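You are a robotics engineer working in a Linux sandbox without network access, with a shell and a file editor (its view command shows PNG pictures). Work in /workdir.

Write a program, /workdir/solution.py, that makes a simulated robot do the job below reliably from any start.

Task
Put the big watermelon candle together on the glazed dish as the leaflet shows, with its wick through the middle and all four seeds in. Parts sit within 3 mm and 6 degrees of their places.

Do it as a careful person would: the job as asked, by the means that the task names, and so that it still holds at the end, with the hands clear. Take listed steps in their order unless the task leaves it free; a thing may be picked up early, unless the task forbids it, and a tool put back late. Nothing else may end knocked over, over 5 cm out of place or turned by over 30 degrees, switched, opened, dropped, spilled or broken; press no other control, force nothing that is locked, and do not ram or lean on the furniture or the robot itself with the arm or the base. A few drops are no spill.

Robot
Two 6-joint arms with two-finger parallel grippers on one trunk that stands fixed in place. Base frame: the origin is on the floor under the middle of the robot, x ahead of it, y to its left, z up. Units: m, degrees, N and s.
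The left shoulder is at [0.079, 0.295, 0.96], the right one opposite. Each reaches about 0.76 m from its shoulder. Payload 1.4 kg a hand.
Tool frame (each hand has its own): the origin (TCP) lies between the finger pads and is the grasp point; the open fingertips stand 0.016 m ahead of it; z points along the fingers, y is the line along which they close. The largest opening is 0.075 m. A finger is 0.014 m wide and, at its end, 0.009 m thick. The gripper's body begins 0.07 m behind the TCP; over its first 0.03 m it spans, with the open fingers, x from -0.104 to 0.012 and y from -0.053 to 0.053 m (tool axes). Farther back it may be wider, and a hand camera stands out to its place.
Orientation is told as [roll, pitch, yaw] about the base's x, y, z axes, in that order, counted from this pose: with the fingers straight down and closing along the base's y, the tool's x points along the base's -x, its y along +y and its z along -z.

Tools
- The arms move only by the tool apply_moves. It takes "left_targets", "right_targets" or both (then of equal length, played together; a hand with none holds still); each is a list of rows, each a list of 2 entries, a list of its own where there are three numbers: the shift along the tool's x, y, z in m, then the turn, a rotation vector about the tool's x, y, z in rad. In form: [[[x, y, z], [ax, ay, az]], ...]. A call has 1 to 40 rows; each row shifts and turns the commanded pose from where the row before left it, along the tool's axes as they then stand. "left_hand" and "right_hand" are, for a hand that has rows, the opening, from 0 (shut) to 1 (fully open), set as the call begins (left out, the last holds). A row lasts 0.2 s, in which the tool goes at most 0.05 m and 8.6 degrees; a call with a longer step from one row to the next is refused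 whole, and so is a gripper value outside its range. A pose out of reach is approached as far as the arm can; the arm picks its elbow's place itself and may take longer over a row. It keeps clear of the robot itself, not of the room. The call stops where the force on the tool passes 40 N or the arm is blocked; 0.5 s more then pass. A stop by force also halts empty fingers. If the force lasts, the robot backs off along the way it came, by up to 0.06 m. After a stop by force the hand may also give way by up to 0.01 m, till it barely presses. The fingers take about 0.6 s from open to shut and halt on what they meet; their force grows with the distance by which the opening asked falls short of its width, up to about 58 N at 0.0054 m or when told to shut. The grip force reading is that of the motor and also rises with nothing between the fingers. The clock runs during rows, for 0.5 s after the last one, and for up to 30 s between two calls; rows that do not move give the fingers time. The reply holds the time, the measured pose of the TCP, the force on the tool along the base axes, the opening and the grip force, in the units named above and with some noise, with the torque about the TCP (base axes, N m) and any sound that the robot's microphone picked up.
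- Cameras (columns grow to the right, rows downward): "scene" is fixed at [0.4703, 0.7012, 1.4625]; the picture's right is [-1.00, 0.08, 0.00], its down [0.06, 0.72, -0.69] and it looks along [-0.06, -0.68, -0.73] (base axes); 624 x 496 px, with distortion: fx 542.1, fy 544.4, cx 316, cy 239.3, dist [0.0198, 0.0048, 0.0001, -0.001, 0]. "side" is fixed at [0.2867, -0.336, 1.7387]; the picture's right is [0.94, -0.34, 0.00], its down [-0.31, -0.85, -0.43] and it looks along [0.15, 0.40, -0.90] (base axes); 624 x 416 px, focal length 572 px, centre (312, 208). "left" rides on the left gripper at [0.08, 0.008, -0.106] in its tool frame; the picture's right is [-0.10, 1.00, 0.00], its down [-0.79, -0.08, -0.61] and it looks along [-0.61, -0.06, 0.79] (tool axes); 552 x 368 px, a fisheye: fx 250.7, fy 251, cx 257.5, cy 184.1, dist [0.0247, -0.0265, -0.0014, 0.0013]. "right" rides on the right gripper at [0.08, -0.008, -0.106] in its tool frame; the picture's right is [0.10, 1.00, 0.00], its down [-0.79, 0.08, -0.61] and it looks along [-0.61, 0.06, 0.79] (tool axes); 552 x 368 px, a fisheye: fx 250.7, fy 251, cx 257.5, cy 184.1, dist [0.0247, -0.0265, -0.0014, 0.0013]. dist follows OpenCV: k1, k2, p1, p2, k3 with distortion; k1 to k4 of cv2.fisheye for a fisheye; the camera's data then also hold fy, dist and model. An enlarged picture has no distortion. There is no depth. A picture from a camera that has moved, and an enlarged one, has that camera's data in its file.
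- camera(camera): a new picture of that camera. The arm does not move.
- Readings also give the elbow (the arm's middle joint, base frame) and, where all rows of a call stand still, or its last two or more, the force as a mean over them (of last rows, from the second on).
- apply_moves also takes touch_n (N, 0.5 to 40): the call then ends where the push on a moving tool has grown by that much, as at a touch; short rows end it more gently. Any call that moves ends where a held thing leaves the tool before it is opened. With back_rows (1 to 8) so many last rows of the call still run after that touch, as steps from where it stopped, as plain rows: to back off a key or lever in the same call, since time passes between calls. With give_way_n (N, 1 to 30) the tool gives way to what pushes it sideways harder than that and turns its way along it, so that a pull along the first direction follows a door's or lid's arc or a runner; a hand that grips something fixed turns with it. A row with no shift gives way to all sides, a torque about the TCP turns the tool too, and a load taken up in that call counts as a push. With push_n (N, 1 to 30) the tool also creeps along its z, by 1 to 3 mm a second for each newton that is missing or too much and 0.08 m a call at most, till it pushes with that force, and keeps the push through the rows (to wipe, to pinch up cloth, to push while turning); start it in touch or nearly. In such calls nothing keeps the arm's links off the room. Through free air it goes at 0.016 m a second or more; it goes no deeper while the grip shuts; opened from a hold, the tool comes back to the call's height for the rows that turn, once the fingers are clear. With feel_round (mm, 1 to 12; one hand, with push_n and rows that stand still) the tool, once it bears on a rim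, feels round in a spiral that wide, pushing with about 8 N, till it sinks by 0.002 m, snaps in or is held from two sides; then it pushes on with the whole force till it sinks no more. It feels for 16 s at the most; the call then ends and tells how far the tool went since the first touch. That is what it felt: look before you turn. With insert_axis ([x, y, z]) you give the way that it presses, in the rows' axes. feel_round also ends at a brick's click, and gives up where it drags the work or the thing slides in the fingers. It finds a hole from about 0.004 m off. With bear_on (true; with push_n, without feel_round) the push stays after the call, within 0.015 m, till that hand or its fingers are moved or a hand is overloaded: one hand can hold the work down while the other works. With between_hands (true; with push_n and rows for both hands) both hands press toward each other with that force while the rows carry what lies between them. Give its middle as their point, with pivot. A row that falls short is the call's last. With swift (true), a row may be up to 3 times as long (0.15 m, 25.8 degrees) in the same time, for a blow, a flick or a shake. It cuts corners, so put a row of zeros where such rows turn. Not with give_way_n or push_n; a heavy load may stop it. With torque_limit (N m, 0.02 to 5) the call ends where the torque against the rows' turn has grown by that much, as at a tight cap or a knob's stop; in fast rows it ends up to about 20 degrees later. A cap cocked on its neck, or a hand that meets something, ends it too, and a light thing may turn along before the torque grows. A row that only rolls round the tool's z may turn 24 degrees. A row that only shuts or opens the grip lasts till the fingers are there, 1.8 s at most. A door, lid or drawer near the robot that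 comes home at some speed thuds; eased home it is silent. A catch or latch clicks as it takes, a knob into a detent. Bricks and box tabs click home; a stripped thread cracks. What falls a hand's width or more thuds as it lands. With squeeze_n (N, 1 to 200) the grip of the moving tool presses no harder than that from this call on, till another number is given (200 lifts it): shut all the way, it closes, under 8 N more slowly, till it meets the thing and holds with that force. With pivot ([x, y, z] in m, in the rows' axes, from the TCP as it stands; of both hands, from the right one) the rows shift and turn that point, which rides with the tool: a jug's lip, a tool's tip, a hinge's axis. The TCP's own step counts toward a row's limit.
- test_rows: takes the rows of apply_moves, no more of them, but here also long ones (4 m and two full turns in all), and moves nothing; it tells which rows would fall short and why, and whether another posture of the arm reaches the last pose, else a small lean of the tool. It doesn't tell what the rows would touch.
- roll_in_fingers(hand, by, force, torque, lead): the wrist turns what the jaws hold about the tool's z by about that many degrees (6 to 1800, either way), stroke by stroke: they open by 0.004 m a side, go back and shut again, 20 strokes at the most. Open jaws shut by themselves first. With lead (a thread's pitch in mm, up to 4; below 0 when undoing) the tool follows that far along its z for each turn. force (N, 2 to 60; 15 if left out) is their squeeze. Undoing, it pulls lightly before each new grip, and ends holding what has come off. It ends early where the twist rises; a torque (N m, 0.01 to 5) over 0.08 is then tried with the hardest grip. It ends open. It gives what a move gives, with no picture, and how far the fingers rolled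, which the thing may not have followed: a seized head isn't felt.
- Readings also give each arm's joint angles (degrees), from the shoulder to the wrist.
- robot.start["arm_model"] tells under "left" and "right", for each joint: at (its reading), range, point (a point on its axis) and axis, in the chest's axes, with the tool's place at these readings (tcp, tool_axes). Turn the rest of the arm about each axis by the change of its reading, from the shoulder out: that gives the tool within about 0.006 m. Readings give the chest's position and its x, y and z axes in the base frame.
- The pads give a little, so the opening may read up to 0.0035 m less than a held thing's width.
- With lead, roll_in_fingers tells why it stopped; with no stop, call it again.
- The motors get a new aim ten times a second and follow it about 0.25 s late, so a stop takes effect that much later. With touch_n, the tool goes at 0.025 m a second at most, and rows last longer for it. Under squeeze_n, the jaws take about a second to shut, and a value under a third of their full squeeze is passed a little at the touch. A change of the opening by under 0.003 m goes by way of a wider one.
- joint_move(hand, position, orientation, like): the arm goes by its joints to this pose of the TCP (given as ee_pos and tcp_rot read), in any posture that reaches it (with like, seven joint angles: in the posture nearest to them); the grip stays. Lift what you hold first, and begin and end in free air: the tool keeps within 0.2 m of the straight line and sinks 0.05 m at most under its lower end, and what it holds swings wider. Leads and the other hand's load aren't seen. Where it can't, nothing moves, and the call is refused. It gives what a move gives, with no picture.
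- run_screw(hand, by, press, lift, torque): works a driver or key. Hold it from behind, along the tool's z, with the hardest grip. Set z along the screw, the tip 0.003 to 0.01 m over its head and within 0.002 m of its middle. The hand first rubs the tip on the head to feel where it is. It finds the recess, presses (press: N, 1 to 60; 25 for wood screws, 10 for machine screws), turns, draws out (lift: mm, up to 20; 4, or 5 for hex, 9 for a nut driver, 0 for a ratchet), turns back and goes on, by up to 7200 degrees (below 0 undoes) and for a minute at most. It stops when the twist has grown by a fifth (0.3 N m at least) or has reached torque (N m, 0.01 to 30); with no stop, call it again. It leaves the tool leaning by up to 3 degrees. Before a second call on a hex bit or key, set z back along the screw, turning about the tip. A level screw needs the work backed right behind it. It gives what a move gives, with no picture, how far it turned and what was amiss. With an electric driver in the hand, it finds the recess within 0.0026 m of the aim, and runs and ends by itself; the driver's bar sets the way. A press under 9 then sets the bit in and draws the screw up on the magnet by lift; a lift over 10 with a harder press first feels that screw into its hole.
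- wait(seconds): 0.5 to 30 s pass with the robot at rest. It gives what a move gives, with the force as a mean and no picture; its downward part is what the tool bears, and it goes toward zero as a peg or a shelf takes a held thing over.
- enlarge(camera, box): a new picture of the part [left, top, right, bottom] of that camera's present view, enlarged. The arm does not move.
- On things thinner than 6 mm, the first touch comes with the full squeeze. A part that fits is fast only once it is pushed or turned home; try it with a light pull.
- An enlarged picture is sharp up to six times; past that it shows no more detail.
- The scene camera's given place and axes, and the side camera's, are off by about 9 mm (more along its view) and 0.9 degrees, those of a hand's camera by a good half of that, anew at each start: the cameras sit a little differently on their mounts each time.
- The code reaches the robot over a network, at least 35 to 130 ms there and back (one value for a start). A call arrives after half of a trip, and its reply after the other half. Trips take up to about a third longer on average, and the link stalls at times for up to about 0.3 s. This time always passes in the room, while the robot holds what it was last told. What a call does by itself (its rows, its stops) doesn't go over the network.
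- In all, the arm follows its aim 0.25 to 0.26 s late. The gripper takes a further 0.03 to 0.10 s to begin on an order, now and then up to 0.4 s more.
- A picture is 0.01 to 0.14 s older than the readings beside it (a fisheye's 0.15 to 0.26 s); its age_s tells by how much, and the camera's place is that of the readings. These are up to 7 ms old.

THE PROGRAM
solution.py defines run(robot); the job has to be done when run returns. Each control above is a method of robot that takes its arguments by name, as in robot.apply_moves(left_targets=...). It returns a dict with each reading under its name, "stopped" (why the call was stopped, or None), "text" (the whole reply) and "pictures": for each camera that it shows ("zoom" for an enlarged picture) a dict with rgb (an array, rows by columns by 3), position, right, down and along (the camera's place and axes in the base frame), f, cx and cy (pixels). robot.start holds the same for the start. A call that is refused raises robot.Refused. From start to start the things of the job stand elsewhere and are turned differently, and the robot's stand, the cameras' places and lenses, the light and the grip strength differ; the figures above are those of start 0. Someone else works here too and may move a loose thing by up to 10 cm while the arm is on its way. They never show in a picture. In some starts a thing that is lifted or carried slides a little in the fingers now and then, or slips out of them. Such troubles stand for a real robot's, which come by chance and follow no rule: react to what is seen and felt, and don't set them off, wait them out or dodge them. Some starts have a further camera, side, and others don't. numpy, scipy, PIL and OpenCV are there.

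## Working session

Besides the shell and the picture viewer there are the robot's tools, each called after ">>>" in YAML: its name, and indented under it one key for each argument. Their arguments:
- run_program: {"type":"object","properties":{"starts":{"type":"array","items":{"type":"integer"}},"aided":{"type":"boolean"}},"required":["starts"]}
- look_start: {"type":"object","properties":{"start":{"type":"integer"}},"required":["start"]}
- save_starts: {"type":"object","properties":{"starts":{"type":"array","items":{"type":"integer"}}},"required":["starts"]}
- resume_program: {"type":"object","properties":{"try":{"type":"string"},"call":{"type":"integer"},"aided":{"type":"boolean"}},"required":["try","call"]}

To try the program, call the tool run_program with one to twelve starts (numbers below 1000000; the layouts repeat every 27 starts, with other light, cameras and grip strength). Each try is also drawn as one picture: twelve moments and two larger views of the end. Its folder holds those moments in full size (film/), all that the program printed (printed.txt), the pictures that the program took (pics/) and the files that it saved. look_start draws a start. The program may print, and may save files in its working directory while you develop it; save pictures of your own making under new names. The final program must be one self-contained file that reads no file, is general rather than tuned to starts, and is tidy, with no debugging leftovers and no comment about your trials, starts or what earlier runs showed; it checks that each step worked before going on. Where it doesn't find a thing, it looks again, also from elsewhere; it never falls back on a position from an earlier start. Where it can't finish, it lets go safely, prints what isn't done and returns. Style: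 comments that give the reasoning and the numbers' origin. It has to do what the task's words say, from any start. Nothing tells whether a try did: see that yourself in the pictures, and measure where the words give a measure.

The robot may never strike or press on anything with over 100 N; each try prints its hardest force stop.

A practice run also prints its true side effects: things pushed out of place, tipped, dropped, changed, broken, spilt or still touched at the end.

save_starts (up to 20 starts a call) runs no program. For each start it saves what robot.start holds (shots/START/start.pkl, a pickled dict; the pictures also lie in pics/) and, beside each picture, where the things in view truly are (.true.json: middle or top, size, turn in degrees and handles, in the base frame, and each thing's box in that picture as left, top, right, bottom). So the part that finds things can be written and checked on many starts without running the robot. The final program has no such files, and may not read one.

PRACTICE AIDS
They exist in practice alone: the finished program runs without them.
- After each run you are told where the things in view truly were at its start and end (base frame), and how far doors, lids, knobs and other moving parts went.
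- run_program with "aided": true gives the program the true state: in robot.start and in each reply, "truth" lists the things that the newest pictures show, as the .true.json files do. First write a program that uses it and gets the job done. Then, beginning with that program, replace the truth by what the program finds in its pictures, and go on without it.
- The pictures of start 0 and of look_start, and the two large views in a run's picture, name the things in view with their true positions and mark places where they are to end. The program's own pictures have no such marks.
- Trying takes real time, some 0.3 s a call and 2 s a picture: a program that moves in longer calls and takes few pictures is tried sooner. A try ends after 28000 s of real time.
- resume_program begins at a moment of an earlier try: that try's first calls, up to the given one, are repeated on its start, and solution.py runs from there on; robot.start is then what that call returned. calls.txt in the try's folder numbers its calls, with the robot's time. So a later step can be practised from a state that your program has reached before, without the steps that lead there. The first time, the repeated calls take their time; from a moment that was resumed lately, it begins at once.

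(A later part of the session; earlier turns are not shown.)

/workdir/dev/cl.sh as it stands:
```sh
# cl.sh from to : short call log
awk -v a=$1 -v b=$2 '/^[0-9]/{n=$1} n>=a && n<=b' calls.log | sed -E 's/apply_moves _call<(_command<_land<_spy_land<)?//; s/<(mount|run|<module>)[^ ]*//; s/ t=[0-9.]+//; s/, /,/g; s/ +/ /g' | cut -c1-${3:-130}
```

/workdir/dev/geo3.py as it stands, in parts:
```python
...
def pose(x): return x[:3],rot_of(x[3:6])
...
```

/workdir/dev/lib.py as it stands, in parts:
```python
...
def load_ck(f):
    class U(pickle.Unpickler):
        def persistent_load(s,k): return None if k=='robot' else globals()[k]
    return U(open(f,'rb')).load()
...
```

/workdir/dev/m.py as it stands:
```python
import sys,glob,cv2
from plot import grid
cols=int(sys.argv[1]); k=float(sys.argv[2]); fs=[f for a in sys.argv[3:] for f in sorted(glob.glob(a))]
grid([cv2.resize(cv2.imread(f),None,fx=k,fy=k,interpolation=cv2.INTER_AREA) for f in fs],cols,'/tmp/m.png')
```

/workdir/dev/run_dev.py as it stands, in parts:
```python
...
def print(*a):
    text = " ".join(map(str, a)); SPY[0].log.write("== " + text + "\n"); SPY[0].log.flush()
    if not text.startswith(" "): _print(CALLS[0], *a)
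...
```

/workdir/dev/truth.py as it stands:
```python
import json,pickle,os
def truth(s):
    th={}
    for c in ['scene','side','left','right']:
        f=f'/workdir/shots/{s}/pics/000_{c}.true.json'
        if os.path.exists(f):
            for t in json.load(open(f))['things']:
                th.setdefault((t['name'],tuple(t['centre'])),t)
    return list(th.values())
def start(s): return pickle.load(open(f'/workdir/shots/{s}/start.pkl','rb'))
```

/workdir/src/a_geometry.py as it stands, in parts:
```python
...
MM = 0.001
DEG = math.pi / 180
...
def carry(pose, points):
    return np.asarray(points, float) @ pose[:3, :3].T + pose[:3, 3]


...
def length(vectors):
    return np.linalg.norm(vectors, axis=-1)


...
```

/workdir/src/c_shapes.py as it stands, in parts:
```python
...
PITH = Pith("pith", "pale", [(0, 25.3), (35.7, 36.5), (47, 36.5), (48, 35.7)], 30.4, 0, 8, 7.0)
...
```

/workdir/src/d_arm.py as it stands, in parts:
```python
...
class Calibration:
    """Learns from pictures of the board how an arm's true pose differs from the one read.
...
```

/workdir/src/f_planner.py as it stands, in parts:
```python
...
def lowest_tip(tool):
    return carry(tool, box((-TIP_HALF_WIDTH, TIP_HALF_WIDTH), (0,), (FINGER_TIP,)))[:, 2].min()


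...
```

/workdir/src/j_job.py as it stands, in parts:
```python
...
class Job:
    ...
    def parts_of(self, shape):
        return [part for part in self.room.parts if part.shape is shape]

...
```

```bash
cd /workdir/runs/026_start2 && sh ../../dev/cl.sh 82 116 150; cat fits.log | sed -n 45,70p
```

```text
82 enlarge zoom<check_seats<move_one<_spy_move<advance<_spy_advance 
== rind ('0.99',array([-0.9,-0.1,-0. , 0. ,-0. , 0. ]))
== move pith
83 joint_move take_aim<take<move_one<_spy_move<advance<_spy_advance 
84 open_to<take<move_one<_spy_move<advance left n=3 p=[0.4502,-0.0482,0.8247] F=[0.0,0.1,-0.1] w=0.0227 g=0.0 
85 glide<_travel left n=9 p=[0.4218,-0.0243,0.8375] F=[3.2,-2.7,0.1] w=0.0227 g=0.1 
 turn 0.4 -10.0 15.2 -5.2 -0.0 -0.3 miss -0.04 -0.17 0.05 -0.72 -0.16 -0.05 mm [ 1.9 -2.4 2. ]
86 glide<_travel left n=33 p=[0.4027,0.2329,0.8252] F=[-1.8,1.4,-0.7] w=0.0227 g=0.0 
 turn 13.8 3.5 1.0 21.6 15.6 -147.4 miss -0.13 0.04 0.17 -0.26 -0.11 0.29 mm [-0.6 -1.1 -1.2]
87 glide<_travel left n=7 p=[0.4064,0.2329,0.8125] F=[-0.9,0.1,0.5] w=0.0227 g=0.1 
 turn 0.1 1.5 0.9 -2.3 0.1 -0.3 miss 0.08 -0.29 -0.15 -0.50 -0.11 0.02 mm [ 3.2 -1.1 1.2]
88 camera look<look<_close_in<take<move_one<_spy_move 
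89 enlarge zoom<_close_in<take<move_one<_spy_move<advance 
90 step<settle left n=12 p=[0.4043,0.232,0.8116] F=[0.5,0.1,-0.4] w=0.0227 g=0.1 
 turn 0.0 0.7 0.0 0.7 -0.7 -0.7 miss -0.06 -0.20 -0.05 -0.17 -0.11 -0.03 mm [ 1.2 -1.2 0.9]
91 step<settle left n=17 p=[0.4056,0.2314,0.7974] F=[-1.4,1.1,2.9] w=0.0227 g=0.2 
 turn 0.0 3.2 0.0 -2.2 0.0 0.7 miss -0.02 -1.11 -0.04 0.30 0.06 0.10 mm [ 2.1 -0.9 6.9]
92 step<settle left n=13 p=[0.4061,0.2325,0.7976] F=[-2.1,-0.3,2.9] w=0.0223 g=0.1 
 turn 0.0 1.2 0.0 -0.7 0.7 0.0 miss -0.10 -1.05 -0.02 0.31 0.47 0.01 mm [ 2.3 -0.2 7. ]
93 step<settle left n=15 p=[0.4063,0.232,0.7972] F=[1.0,-1.8,4.0] w=0.0223 g=0.0 
 turn 0.0 0.0 1.6 -1.9 -0.7 -0.7 miss -0.03 -0.33 -1.12 1.24 0.39 0.40 mm [ 3. -0.6 6.7]
94 step<settle left n=13 p=[0.4056,0.2317,0.797] F=[-2.7,0.6,3.0] w=0.0226 g=0.1 
 turn 0.0 1.1 0.0 0.0 -0.7 -0.7 miss -0.13 -1.06 0.05 0.09 0.41 0.17 mm [ 2.5 -0.8 6.5]
95 step<settle left n=13 p=[0.4057,0.2318,0.797] F=[-0.5,-1.2,3.7] w=0.0226 g=0.0 
 turn 0.0 1.1 0.0 0.0 -0.7 -0.7 miss -0.02 -1.01 -0.10 0.11 0.23 0.04 mm [ 3.1 -0.8 6.4]
96 step<settle left n=13 p=[0.4058,0.2322,0.797] F=[-2.5,0.6,5.3] w=0.0226 g=0.2 
 turn 0.0 1.1 0.0 0.0 -0.7 0.0 miss 0.02 -1.00 -0.09 0.10 0.27 -0.00 mm [ 3.3 -0.4 6.4]
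97 step<settle left n=13 p=[0.4059,0.2321,0.797] F=[-1.1,0.1,5.8] w=0.0226 g=0.1 
 turn 0.0 1.1 0.0 0.0 -0.7 0.0 miss -0.00 -0.94 -0.20 0.19 0.27 0.02 mm [ 3.3 -0.6 6.4]
== the left arm does not come to its aim
98 joint_move take_aim<recover<advance<_spy_advance<build 
99 open_to<withdraw<recover<advance<_spy_advance left n=3 p=[0.4057,0.232,0.7979] F=[-0.3,0.9,0.5] w=0.0319 g=0.0 
100 step<rise left n=12 p=[0.4052,0.2321,0.8051] F=[1.3,-0.6,-1.6] w=0.0319 g=0.1 
 turn 0.0 -1.9 0.0 1.4 0.0 0.0 miss 0.01 0.85 -0.03 -0.41 -0.08 -0.03 mm [-0.6 0.1 -5.5]
101 joint_move take_aim<recover<advance<_spy_advance<build 
== move pith
102 joint_move take_aim<take<move_one<_spy_move<advance<_spy_advance 
103 open_to<take<move_one<_spy_move<advance left n=3 p=[0.4052,0.2322,0.805] F=[0.2,0.1,-0.6] w=0.0227 g=0.1 
104 glide<_travel left n=9 p=[0.3644,0.2371,0.8324] F=[0.3,-0.9,-0.9] w=0.0227 g=0.0 
 turn -1.5 -10.6 11.1 0.0 -0.4 1.5 miss 0.14 0.60 -0.36 0.22 -0.86 -0.05 mm [-1. -1.3 -2.8]
105 glide<_travel left n=39 p=[0.4428,0.2594,0.8483] F=[0.5,0.2,-0.1] w=0.0227 g=0.0 
 turn 35.1 -8.5 12.7 -21.3 -38.9 143.5 miss 0.04 0.30 -0.29 -0.34 -0.63 -0.06 mm [ 2.6 -0.7 0.7]
106 glide<_travel left n=8 p=[0.4792,0.2584,0.8187] F=[-1.1,-0.8,-1.3] w=0.0227 g=0.0 
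 turn -1.5 9.5 -9.4 -0.5 0.7 1.7 miss 0.28 0.65 0.25 -0.54 -0.40 -0.09 mm [-0.9 1. -4.4]
107 camera look<look<_close_in<take<move_one<_spy_move 
108 enlarge zoom<_close_in<take<move_one<_spy_move<advance 
109 step<settle left n=11 p=[0.482,0.2613,0.8242] F=[-0.3,-0.2,-0.7] w=0.0227 g=0.1 
 turn 0.0 -1.0 0.0 0.0 1.2 0.0 miss 0.03 -0.09 -0.01 -0.11 -0.22 -0.00 mm [ 0.8 -0.2 1.2]
110 step<settle left n=17 p=[0.4823,0.2609,0.8098] F=[-2.9,0.5,4.7] w=0.0228 g=0.4 
 turn 0.0 3.3 0.0 -2.3 0.7 -0.7 miss 0.09 -0.83 -0.14 0.69 -0.71 -0.12 mm [ 0.8 -0.9 7.3]
111 step<settle left n=16 p=[0.4849,0.262,0.8106] F=[1.7,1.8,5.8] w=0.0227 g=0.3 
 turn 0.0 0.0 1.8 -2.7 0.7 0.7 miss 0.21 -0.49 -0.77 0.69 -1.01 -0.05 mm [ 3.9 -0.1 8. ]
112 step<settle left n=13 p=[0.485,0.2613,0.8109] F=[-1.2,0.2,5.1] w=0.0227 g=0.1 
 turn 0.0 1.1 0.0 0.0 0.7 -0.7 miss 0.04 -0.93 -0.11 -0.01 -0.84 0.19 mm [ 3.6 -1. 8.4]
113 step<settle left n=13 p=[0.4851,0.2615,0.8108] F=[-1.2,1.0,4.5] w=0.0227 g=0.4 
 turn 0.0 1.0 0.0 0.7 0.7 0.0 miss 0.03 -0.91 -0.10 -0.31 -0.80 0.01 mm [ 4.4 -0.9 8.3]
114 step<settle left n=13 p=[0.4848,0.2618,0.8107] F=[-3.3,-0.3,5.1] w=0.0227 g=0.4 
 turn 0.0 1.0 0.0 0.7 0.7 0.0 miss 0.04 -0.98 -0.00 -0.36 -0.71 0.00 mm [ 4.1 -0.6 8.2]
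115 step<settle left n=13 p=[0.4881,0.2625,0.8111] F=[-0.8,0.3,3.5] w=0.0224 g=0.0 
 turn 0.0 1.0 0.0 0.7 0.7 -0.7 miss 0.09 -0.85 -0.16 -1.08 -0.85 0.18 mm [7.4 0.1 8.6]
116 step<settle left n=14 p=[0.4881,0.2628,0.811] F=[-0.2,1.2,4.5] w=0.0224 g=0.0 
 turn 0.0 1.0 0.0 1.2 0.7 -0.7 miss 0.05 -0.88 -0.17 -1.04 -0.69 0.23 mm [7.4 0.2 8.5]
== the left arm does not come to its aim
0058_0045_rind__refit _close_in sup 1.00 n 92 moved [-0.6  0.4  0.2  0.1 -0.2 -0. ] at [595.9 178.  739. ]
0061_0046_rind__refit _close_in sup 0.92 n 91 moved [ 0.8  0.1  0.4 -0.  -0.  -0. ] at [596.8 178.  739.4]
0065_0047_rind__fit_held _check_held sup 0.99 n 76 moved [ 0.8 -0.2  0.8 -0.4 -1.1 -1.3] at [593.  178.6 758.1]
0070_0048_rind__fit_held _check_held sup 0.99 n 79 moved [-0.   0.  -0.2 -0.   0.1 -0.4] at [476.2 -56.9 769.1]
0070_0049_dish__refit _line_up sup 1.00 n 53 moved [ 0.9  1.7  0.4  0.1 -0.1 -0. ] at [478.6 -55.9 739.4]
0082_0050_dish_seated_fit check_seats sup 1.00 n 60 moved [ 1.8  1.5  0.6  0.  -0.3  0. ] at [479.6 -56.1 739.6]
0082_0051_rind_seated_fit check_seats sup 0.99 n 89 moved [-0.9 -0.1 -0.   0.  -0.   0. ] at [476.8 -57.7 748.5]
0088_0052__take_bearings look sup 1.00 n 65 moved [ 0.  -0.9 -1.  -0.1  0.2  0.1] at [405.9 269.7 937.4]
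0089_0053_pith__refit _close_in sup 0.97 n 149 moved [ 0.  -0.4 -0.3  0.2  0.3  0. ] at [436.3 252.  737.9]
0107_0054__take_bearings look sup 0.99 n 69 moved [ 0.6  2.3 -0.4  0.2  0.   0.1] at [468.4 238.4 932.8]
0108_0055_pith__refit _close_in sup 0.92 n 138 moved [ 0.8  3.1  0.   0.1 -0.3  0. ] at [437.1 255.1 738. ]
0126_0056__take_bearings look sup 0.95 n 61 moved [-0.9  0.3  0.   0.2  0.1 -0. ] at [446.2 220.8 934.7]
0127_0057_pith__refit _close_in sup 0.94 n 141 moved [-3.4 -2.8  0.4  0.4  0.2 -0. ] at [433.7 252.3 738.4]
0146_0058__take_bearings look sup 0.92 n 63 moved [ 1.4 -0.7  0.3 -0.   0.   0.1] at [426.7 285.3 934.3]
0147_0059_pith__refit _close_in sup 0.94 n 146 moved [-0.  -1.  -0.9 -0.2  0.  -0. ] at [433.6 251.3 737.5]
0164_0060__take_bearings look sup 1.00 n 70 moved [ 0.2 -0.3 -0.1 -0.  -0.  -0. ] at [398.6 249.8 930.4]
0165_0061_pith__refit _close_in sup 0.96 n 144 moved [ 2.7 -0.2  0.5 -0.2  0.   0. ] at [436.3 251.1 738. ]
0184_0062__take_bearings look sup 0.89 n 115 moved [ 0.9  0.1  1.1 -0.1  0.1  0.1] at [401.7 216.4 925.7]
0185_0063_pith__refit _close_in sup 0.93 n 147 moved [-0.1  1.6  0.3  0.4 -0.  -0. ] at [436.3 252.7 738.3]
0195_0064_pith__refit _close_in sup 0.94 n 148 moved [-0.3 -0.7  0.1 -0.3  0.2  0. ] at [435.9 252.  738.4]
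0205_0065_pith__fit_held _check_held sup 1.00 n 133 moved [ 0.1 -0.8 -0.1 -0.1  0.3 -0. ] at [438.1 251.6 751.9]
0222_0066_dish_seated_fit check_seats sup 0.03 n 68 moved [ 0.4 -0.9  0.5  0.2  0.   0. ] at [478.2 -58.5 739.5]
0222_0067_rind_seated_fit check_seats sup 0.02 n 95 moved [-1.8 -0.7 -0.   0.  -0.   0. ] at [475.  -58.3 748.5]
0225_0068_dish_seated_fit check_seats sup 0.07 n 88 moved [-1.1 -0.8 -0.  -0.  -0.  -0. ] at [476.6 -58.4 739. ]
0225_0069_rind_seated_fit check_seats sup 0.02 n 99 moved [ 0.9 -0.5 -0.  -0.   0.   0. ] at [477.7 -58.2 748.5]
0228_0070_dish_seated_fit check_seats sup 0.10 n 68 moved [-0.7  1.2 -0.2  0.4 -0.1  0. ] at [477.1 -56.4 738.8]
```

View /workdir/runs/026_start2/film.png

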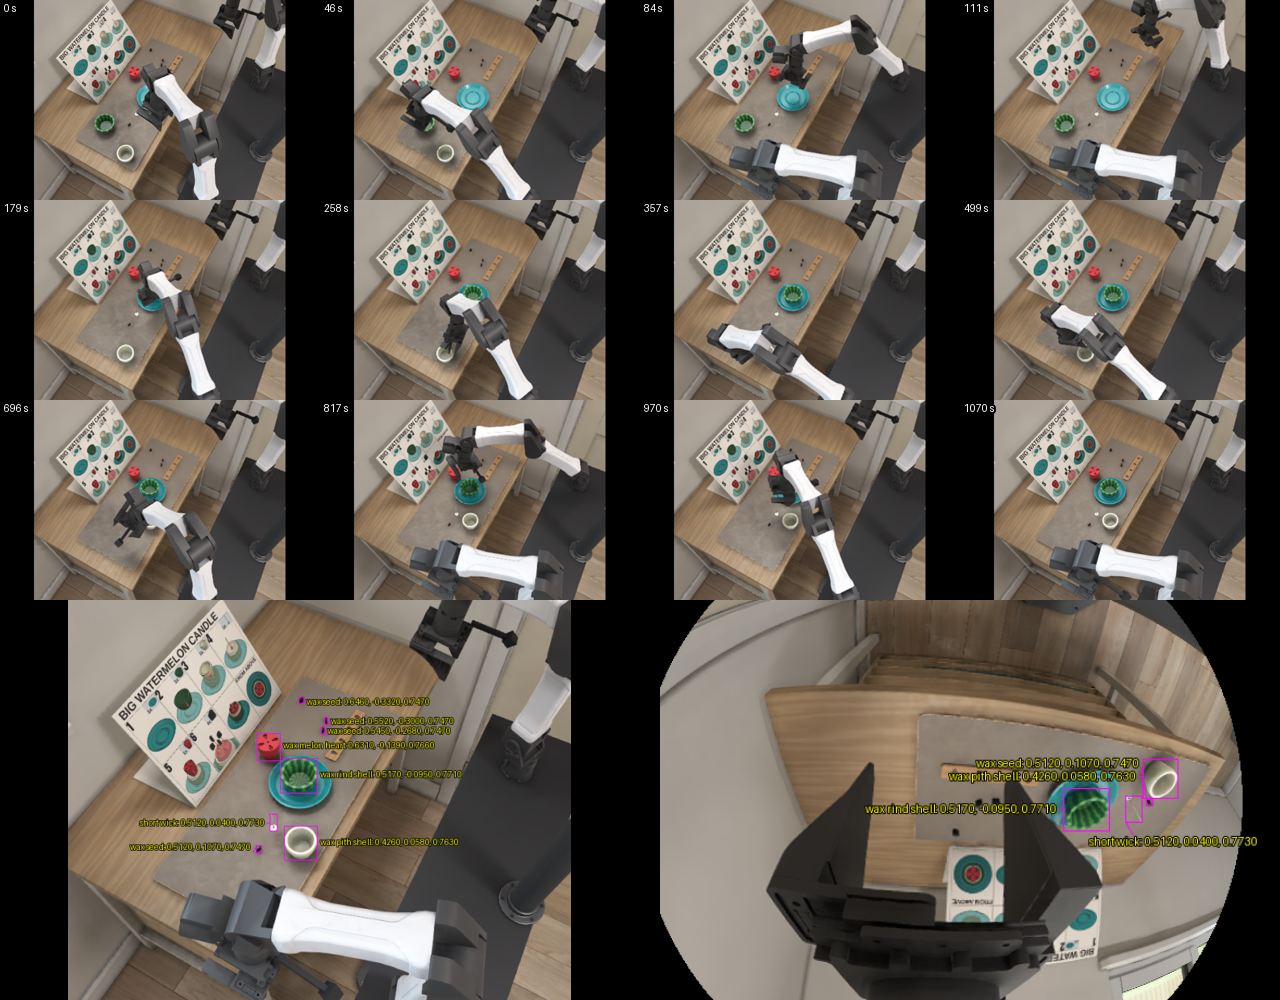

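```bash
cd /workdir/runs/026_start2 && sh ../../dev/cl.sh 186 222 150; cd ../../dev; python3 m.py 3 0.75 '../runs/026_start2/fit_00[58]*_refit.jpg' '../runs/026_start2/fit_0061*.jpg' '../runs/026_start2/fit_0108*.jpg' '../runs/026_start2/fit_0195*.jpg' '../runs/026_start2/fit_0205*.jpg'
```

```text
186 step<settle left n=11 p=[0.4516,0.209,0.8131] F=[3.8,0.0,0.5] w=0.0225 g=0.0 
 turn 0.0 -1.4 0.0 0.0 0.0 0.0 miss 0.07 0.37 0.63 -0.20 0.00 0.00 mm [-3.1 0.9 -4.5]
187 step<settle left n=14 p=[0.4543,0.209,0.8171] F=[-0.9,0.5,0.3] w=0.0225 g=0.1 
 turn 0.0 0.0 -1.3 0.7 0.0 0.0 miss 0.06 0.01 0.16 -0.13 -0.02 0.00 mm [-0.2 0.3 -0.7]
188 step<settle left n=16 p=[0.457,0.2093,0.8013] F=[3.2,0.4,4.0] w=0.0225 g=0.1 
 turn 0.0 2.5 0.0 -2.0 0.0 0.7 miss 0.06 -0.61 -0.03 0.07 0.08 -0.06 mm [1.7 0.5 4.2]
189 step<settle left n=13 p=[0.4571,0.2094,0.8017] F=[4.4,-0.1,4.3] w=0.0225 g=0.1 
 turn 0.0 0.0 1.1 -0.9 -0.7 0.0 miss 0.26 -0.48 -0.25 0.27 -0.23 -0.00 mm [1.9 1. 4.5]
190 step<settle left n=13 p=[0.4565,0.2085,0.8012] F=[5.6,0.0,4.9] w=0.0225 g=0.1 
 turn -0.7 0.0 1.0 -0.9 0.8 0.0 miss 0.15 -0.38 -0.34 0.33 -0.17 0.01 mm [1.7 0.4 4.1]
191 step<settle left n=13 p=[0.4565,0.2092,0.8011] F=[-1.1,-0.1,4.5] w=0.0225 g=0.2 
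 turn 0.0 0.0 1.0 -0.9 -0.7 0.0 miss 0.18 -0.80 0.39 -0.30 0.08 0.01 mm [1.7 1.3 3.8]
192 step<settle left n=12 p=[0.4571,0.2097,0.8007] F=[-3.9,0.9,2.7] w=0.0226 g=0.1 
 turn 0.0 0.7 0.0 0.0 -0.7 0.0 miss 0.06 -0.48 -0.17 -0.00 0.38 0.02 mm [2.4 1.2 3.4]
193 step<settle left n=13 p=[0.4574,0.2083,0.8008] F=[4.9,-1.1,4.5] w=0.0226 g=0.0 
 turn -0.7 0.0 0.9 -0.7 0.0 0.0 miss 0.28 -0.44 -0.16 -0.14 -0.43 -0.05 mm [2.9 0.5 3.5]
194 step<settle left n=12 p=[0.4565,0.2089,0.8003] F=[-0.3,0.2,4.5] w=0.0224 g=0.0 
 turn -0.7 0.0 0.9 -0.7 0.7 0.7 miss 0.01 -0.41 -0.21 0.03 0.33 -0.01 mm [2.2 0.8 3.1]
195 enlarge zoom<_close_in<take<move_one<_spy_move<advance 
196 step<settle left n=17 p=[0.4571,0.2082,0.8009] F=[2.1,0.4,3.0] w=0.0223 g=0.1 
 turn 0.0 2.6 -3.5 3.2 -0.7 -0.7 miss 0.03 -0.15 -0.75 0.33 0.26 -0.29 mm [2.9 0.8 3.3]
197 step<settle left n=13 p=[0.4567,0.2089,0.8012] F=[3.5,-0.8,5.6] w=0.0223 g=0.2 
 turn 0.0 0.0 1.0 -0.7 -0.7 0.7 miss 0.09 -0.44 -0.29 0.20 0.26 -0.46 mm [1.9 1.4 3.8]
198 step<settle left n=13 p=[0.4568,0.2088,0.8012] F=[2.8,0.1,5.1] w=0.0223 g=0.1 
 turn 0.0 0.0 1.0 -0.8 -0.7 0.7 miss 0.09 -0.40 -0.33 0.24 0.24 0.08 mm [2. 1. 3.7]
199 step<settle left n=13 p=[0.4568,0.2086,0.8014] F=[3.3,-0.6,4.9] w=0.0223 g=0.3 
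 turn 0.0 0.0 1.0 -0.8 -0.7 0.0 miss 0.12 -0.57 -0.04 -0.03 0.03 0.02 mm [2.1 0.7 3.9]
200 step<settle left n=12 p=[0.4568,0.209,0.8015] F=[1.4,0.7,5.1] w=0.0223 g=0.0 
 turn 0.0 0.7 0.0 0.0 -0.7 -0.7 miss 0.18 -0.61 0.03 -0.01 -0.03 0.08 mm [1.9 0.9 4. ]
201 step<settle left n=12 p=[0.4565,0.2084,0.8008] F=[1.3,0.2,4.1] w=0.0224 g=0.0 
 turn -0.7 0.7 0.0 0.0 0.7 0.0 miss 0.04 -0.56 0.00 -0.06 0.23 0.02 mm [1.9 0.7 3.5]
202 step<settle left n=12 p=[0.4566,0.2087,0.8008] F=[0.9,0.5,4.0] w=0.0228 g=0.0 
 turn 0.0 0.7 0.0 0.0 -0.7 0.0 miss 0.07 -0.56 0.01 -0.01 0.35 0.01 mm [1.7 1.3 3.4]
203 open_to<take<move_one<_spy_move<advance left n=3 p=[0.456,0.2087,0.8] F=[0.0,0.2,2.6] w=0.0061 g=50.9 
204 step<rise left n=13 p=[0.4567,0.209,0.8144] F=[3.5,-0.8,-0.8] w=0.0061 g=50.6 
 turn 0.0 -2.6 0.0 1.9 0.0 0.0 miss 0.06 0.61 0.15 -0.93 -0.00 0.02 mm [ 1.5 0.2 -5.9]
205 enlarge zoom<take<move_one<_spy_move<advance<_spy_advance 
206 glide<_travel left n=7 p=[0.4556,0.209,0.8225] F=[-2.4,0.1,-0.4] w=0.0067 g=25.0 
 turn -0.0 -1.0 -1.6 2.5 0.1 0.0 miss 0.02 0.88 0.17 -0.36 -0.07 0.06 mm [-1.4 0.1 -6.9]
207 glide<_travel left n=37 p=[0.3898,0.0218,0.8518] F=[-0.2,0.5,0.5] w=0.0067 g=24.9 
 turn -42.9 -22.4 29.4 -22.0 18.7 -122.0 miss -0.07 0.30 1.14 -0.94 -0.53 -0.06 mm [-3.4 0.9 -7.5]
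208 glide<_travel left n=14 p=[0.4494,-0.0185,0.85] F=[-4.7,5.1,-0.6] w=0.0067 g=25.1 
 turn 2.0 23.6 -43.9 19.2 0.5 -1.9 miss 0.11 0.57 0.93 4.26 -0.14 -0.01 mm [-14.6 16.7 -9.8]
== the left arm does not follow its command
209 joint_move take_aim<recover<advance<_spy_advance<build 
210 glide<_travel left n=14 p=[0.3735,0.0376,0.8417] F=[-1.0,0.5,-1.2] w=0.0067 g=25.1 
 turn -2.0 -23.5 42.5 -18.4 -0.2 2.1 miss 0.06 0.36 0.97 -0.84 -1.20 0.08 mm [-4.2 0.4 -7.8]
211 glide<_travel left n=37 p=[0.4552,0.0392,0.8242] F=[3.4,-1.5,-0.6] w=0.0067 g=25.3 
 turn 26.7 22.0 -34.6 13.2 -24.4 168.0 miss 0.04 0.92 0.36 -0.46 -0.65 -0.00 mm [-2.2 -0.5 -7.8]
212 glide<_travel left n=7 p=[0.457,0.0408,0.8083] F=[1.4,-0.3,-1.3] w=0.0067 g=24.4 
 turn -0.1 0.0 1.4 -2.2 0.6 0.0 miss 0.01 1.06 -0.11 -0.36 0.35 0.19 mm [-0.3 1.1 -8.6]
213 step<settle left n=13 p=[0.4558,0.0388,0.814] F=[5.2,-2.7,-0.5] w=0.0067 g=25.2 
 turn 0.0 -1.0 0.0 0.7 -0.7 -0.7 miss 0.05 0.51 -0.00 -0.13 -0.66 -0.25 mm [-1.2 -0.8 -3. ]
214 step<reaches left n=10 p=[0.4589,0.0383,0.8059] F=[4.5,-1.1,0.6] w=0.0067 g=25.1 
 turn 0.0 0.7 0.0 -1.1 0.7 0.0 miss 0.00 0.03 0.28 -0.52 -0.42 0.05 mm [ 0.2 -1.2 -0.9]
215 sink<_lower left n=10 p=[0.4588,0.0385,0.8036] F=[-6.4,2.8,2.3] w=0.0067 g=25.1 
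 turn 0.0 1.1 0.0 0.0 0.0 0.0 miss 0.04 -0.81 0.02 -0.18 -0.09 -0.04 mm [ 2.7 -1. 6.3]
216 open_to<withdraw<let_go<put_down<recover left n=3 p=[0.4591,0.0376,0.8041] F=[-1.5,0.1,0.8] w=0.015 g=0.1 
217 step<rise left n=13 p=[0.4579,0.0385,0.8215] F=[2.5,-1.1,1.2] w=0.015 g=0.0 
 turn 0.0 -2.2 0.0 1.7 0.0 0.0 miss 0.08 0.12 0.00 0.14 -0.10 -0.05 mm [-0.5 0.6 -0.7]
218 joint_move take_aim<recover<advance<_spy_advance<build 
219 open_to<views<check_seats<advance<_spy_advance left n=3 p=[0.4581,0.0386,0.8213] F=[3.0,-0.4,0.7] w=0.075 g=0.1 
220 glide<_travel left n=7 p=[0.4577,0.0392,0.8365] F=[-4.3,2.1,-0.6] w=0.075 g=0.3 
 turn -0.0 -0.9 -1.8 2.6 0.1 0.0 miss -0.01 -0.39 0.60 -0.24 0.25 0.36 mm [-0.5 0.7 0.2]
221 glide<_travel left n=14 p=[0.4591,-0.0276,0.8669] F=[-2.1,1.4,-1.9] w=0.075 g=0.1 
 turn -6.5 -18.8 31.4 -43.7 -1.4 -4.7 miss 0.00 -0.35 0.90 -0.90 -0.69 -0.09 mm [-2.1 -0.7 0.3]
222 enlarge zoom<check_seats<advance<_spy_advance<build 
== rind None
```

View /tmp/m.png

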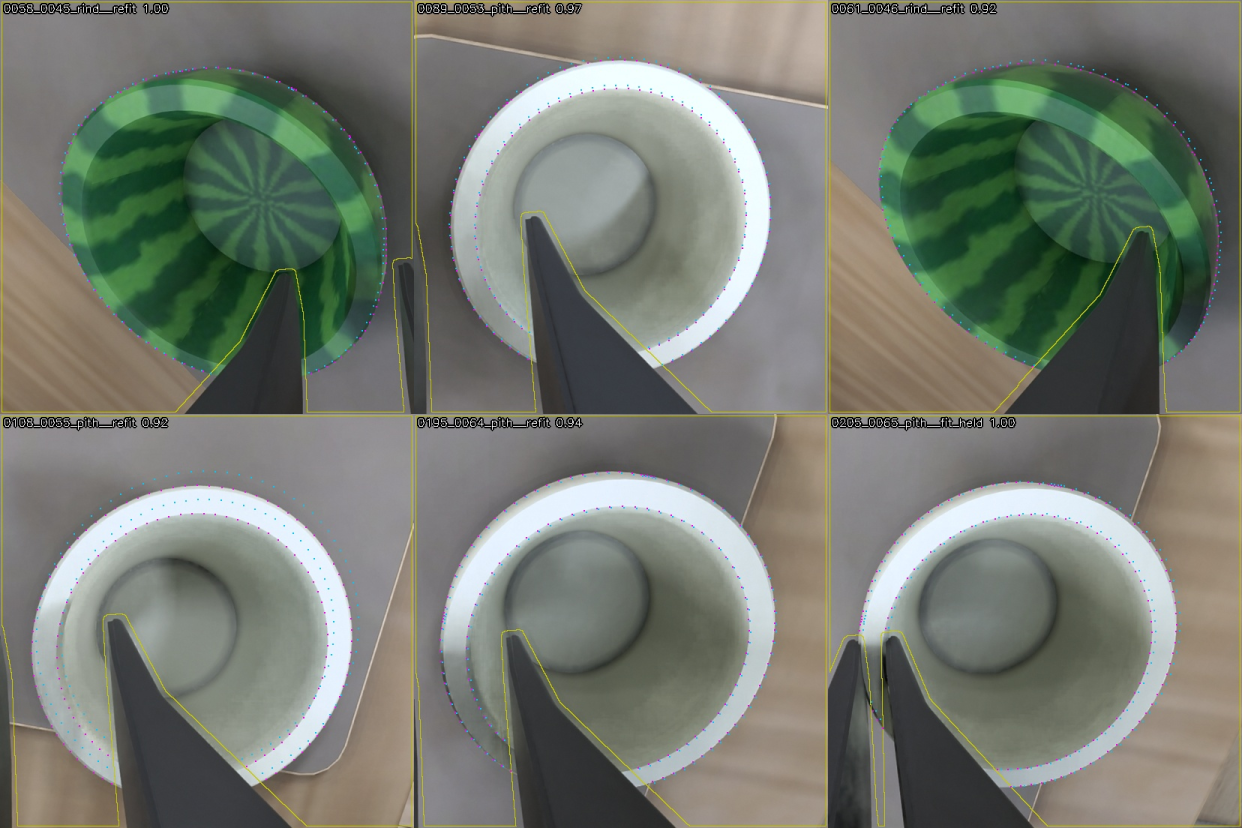

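```bash
cd /workdir/dev && cat > q1.py <<'E'
from lib import *
R='/workdir/runs/026_start2/'
for c in (97,116,136,154,173,208,228):
    job,n,T=load_ck(R+f'ck_{c:04d}.pkl'); a=job.arms[0]; t=a.tool
    pith=job.parts_of(PITH)[0]
    print(c,'tool',t[:3,3]/MM,'z axis',t[:3,2],'x axis',t[:3,0],'tip',lowest_tip(t)/MM,'pith top',pith.top/MM,'open',a.opening/MM,'q',a.q/DEG)
    if c<200:
        # finger front edges vs rim
        for side in (1,-1):
            line=np.linspace([-6.2,0,15.9],[-29.7,0,-15.2],12)*MM+[0,side*a.opening/2,0]
            P=carry(t,line); r=length(P[:,:2]-pith.pose[:2,3]); print('   r',r/MM,'\n   h',(P[:,2]-pith.top)/MM)
    print('  cal',a.calibration.errors/Calibration.UNITS)
E
OMP_NUM_THREADS=1 python3 q1.py; grep -n "^20[6-8] \|^9[1-3] " ../runs/026_start2/calls.txt | cut -c1-300
```

```text
97 tool [408.02 239.02 801.72] z axis [-0.09  0.37 -0.92] x axis [-0.24  0.89  0.38] tip 784.567171015305 pith top 786.059448164671 open 22.599999999999998 q [-22.61  47.01  87.52  59.21  13.98 -44.89]
   r [19.88 20.88 22.26 23.95 25.89 28.03 30.33 32.75 35.27 37.87 40.53 43.24] 
   h [-1.31  0.48  2.28  4.08  5.88  7.67  9.47 11.27 13.06 14.86 16.66 18.45]
   r [42.13 42.62 43.32 44.22 45.31 46.57 47.99 49.56 51.27 53.1  55.03 57.07] 
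   h [-1.49  0.31  2.11  3.9   5.7   7.5   9.3  11.09 12.89 14.69 16.48 18.28]
  cal [-1.2  -0.15  0.28  0.96  3.66 -4.45 -3.36  6.23 -8.17 -0.07 -0.47 -0.05 -1.18  0.29 -4.19 -0.04 -0.1   0.   -0.07 -0.08 -0.91 -0.72 -0.68 -0.03]
116 tool [475.76 267.65 803.14] z axis [ 0.14 -0.38 -0.91] x axis [ 0.23 -0.89  0.4 ] tip 786.0046252992796 pith top 786.0280134710492 open 22.4 q [ 10.43  39.2  101.82  33.8  -27.07 101.11]
   r [30.01 30.23 30.77 31.61 32.71 34.06 35.63 37.39 39.32 41.39 43.58 45.87] 
   h [-0.31  1.41  3.14  4.86  6.59  8.32 10.04 11.77 13.49 15.22 16.95 18.67]
   r [52.38 52.49 52.78 53.24 53.88 54.69 55.66 56.78 58.04 59.44 60.96 62.6 ] 
   h [ 0.45  2.18  3.9   5.63  7.36  9.08 10.81 12.53 14.26 15.99 17.71 19.44]
  cal [-1.25 -0.29  0.64  0.82  3.63 -4.42 -2.62  5.99 -8.07 -0.08 -0.57 -0.05 -1.03  0.6  -3.91 -0.06 -0.09 -0.01 -0.12 -0.07 -0.93 -0.79 -0.5  -0.05]
136 tool [464.22 237.59 802.53] z axis [-0.18 -0.33 -0.93] x axis [-0.46 -0.81  0.37] tip 785.3675058418944 pith top 786.7063201876493 open 22.5 q [  3.72  56.26  69.22  65.76 -22.13  60.42]
   r [22.73 23.2  24.06 25.25 26.73 28.47 30.4  32.51 34.76 37.11 39.56 42.09] 
   h [-1.28  0.54  2.37  4.2   6.03  7.85  9.68 11.51 13.34 15.16 16.99 18.82]
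   r [45.18 45.42 45.85 46.49 47.31 48.31 49.47 50.79 52.25 53.84 55.56 57.38] 
   h [-1.21  0.62  2.45  4.27  6.1   7.93  9.76 11.59 13.41 15.24 17.07 18.9 ]
  cal [-1.22 -0.35  0.6   0.95  3.58 -4.44 -2.4   5.83 -9.17 -0.07 -0.62 -0.05 -1.02  0.52 -3.97 -0.07 -0.08 -0.01 -0.1  -0.07 -0.9  -0.88 -0.4  -0.05]
154 tool [403.67 266.09 800.7 ] z axis [ 0.18  0.35 -0.92] x axis [0.46 0.8  0.39] tip 783.5505894713548 pith top 785.7183715299818 open 22.4 q [-22.49  28.65 120.64  28.46  19.46 -92.1 ]
   r [22.42 22.82 23.61 24.76 26.22 27.94 29.89 32.01 34.27 36.65 39.13 41.69] 
   h [-2.21 -0.45  1.32  3.08  4.85  6.61  8.38 10.14 11.91 13.67 15.44 17.2 ]
   r [44.8  44.98 45.38 45.98 46.77 47.75 48.9  50.21 51.68 53.28 55.   56.84] 
   h [-1.94 -0.17  1.59  3.36  5.12  6.88  8.65 10.41 12.18 13.94 15.71 17.47]
  cal [-1.24 -0.37  0.77  0.81  3.54 -4.42 -2.29  6.11 -8.8  -0.05 -0.64 -0.05 -1.07  0.41 -4.02 -0.09 -0.08 -0.   -0.11 -0.04 -0.82 -0.9  -0.38 -0.02]
173 tool [417.39 221.45 800.74] z axis [-0.26  0.27 -0.93] x axis [-0.65  0.66  0.37] tip 783.5838217125927 pith top 786.1242483899923 open 22.599999999999998 q [-18.71  59.47  64.02  75.93   5.57 -19.19]
   r [24.19 25.31 26.73 28.41 30.29 32.36 34.56 36.88 39.3  41.8  44.37 46.99] 
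   h [-2.41 -0.58  1.26  3.09  4.92  6.75  8.58 10.42 12.25 14.08 15.91 17.74]
   r [46.2  46.8  47.59 48.55 49.68 50.97 52.4  53.96 55.64 57.44 59.33 61.32] 
   h [-2.49 -0.66  1.18  3.01  4.84  6.67  8.5  10.34 12.17 14.   15.83 17.66]
  cal [-1.24 -0.32  0.74  0.79  3.54 -4.43 -2.43  6.16 -8.43 -0.05 -0.64 -0.05 -1.03  0.41 -3.94 -0.09 -0.08 -0.   -0.11 -0.05 -0.81 -0.87 -0.38 -0.02]
208 tool [444.76 -15.17 852.43] z axis [ 0.14  0.19 -0.97] x axis [0.86 0.47 0.21] tip 835.5546515207136 pith top 800.2113625018369 open 6.7 q [-47.26  60.53  45.2   76.58   9.24 -97.29]
  cal [-1.26 -0.27  0.68  0.75  3.57 -4.42 -2.84  6.31 -8.13 -0.05 -0.61 -0.05 -1.07  0.42 -3.85 -0.08 -0.07 -0.   -0.16 -0.02 -0.8  -0.87 -0.37 -0.03]
228 tool [450.16 -12.44 850.52] z axis [ 0.23 -0.43 -0.87] x axis [ 0.87  0.5  -0.01] tip 836.481997330046 pith top 787.0000000000616 open 75.0 q [ -39.18   32.72   99.19   19.61  -13.97 -102.4 ]
  cal [-1.26 -0.27  0.68  0.75  3.57 -4.42 -2.84  6.31 -8.13 -0.05 -0.61 -0.05 -1.07  0.42 -3.85 -0.08 -0.07 -0.   -0.16 -0.02 -0.8  -0.87 -0.37 -0.03]
91:91 227.2 s apply_moves
92:92 230.5 s apply_moves
93:93 234.2 s apply_moves
206:206 530.5 s apply_moves
207:207 538.6 s apply_moves
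208:208 542.1 s apply_moves
```

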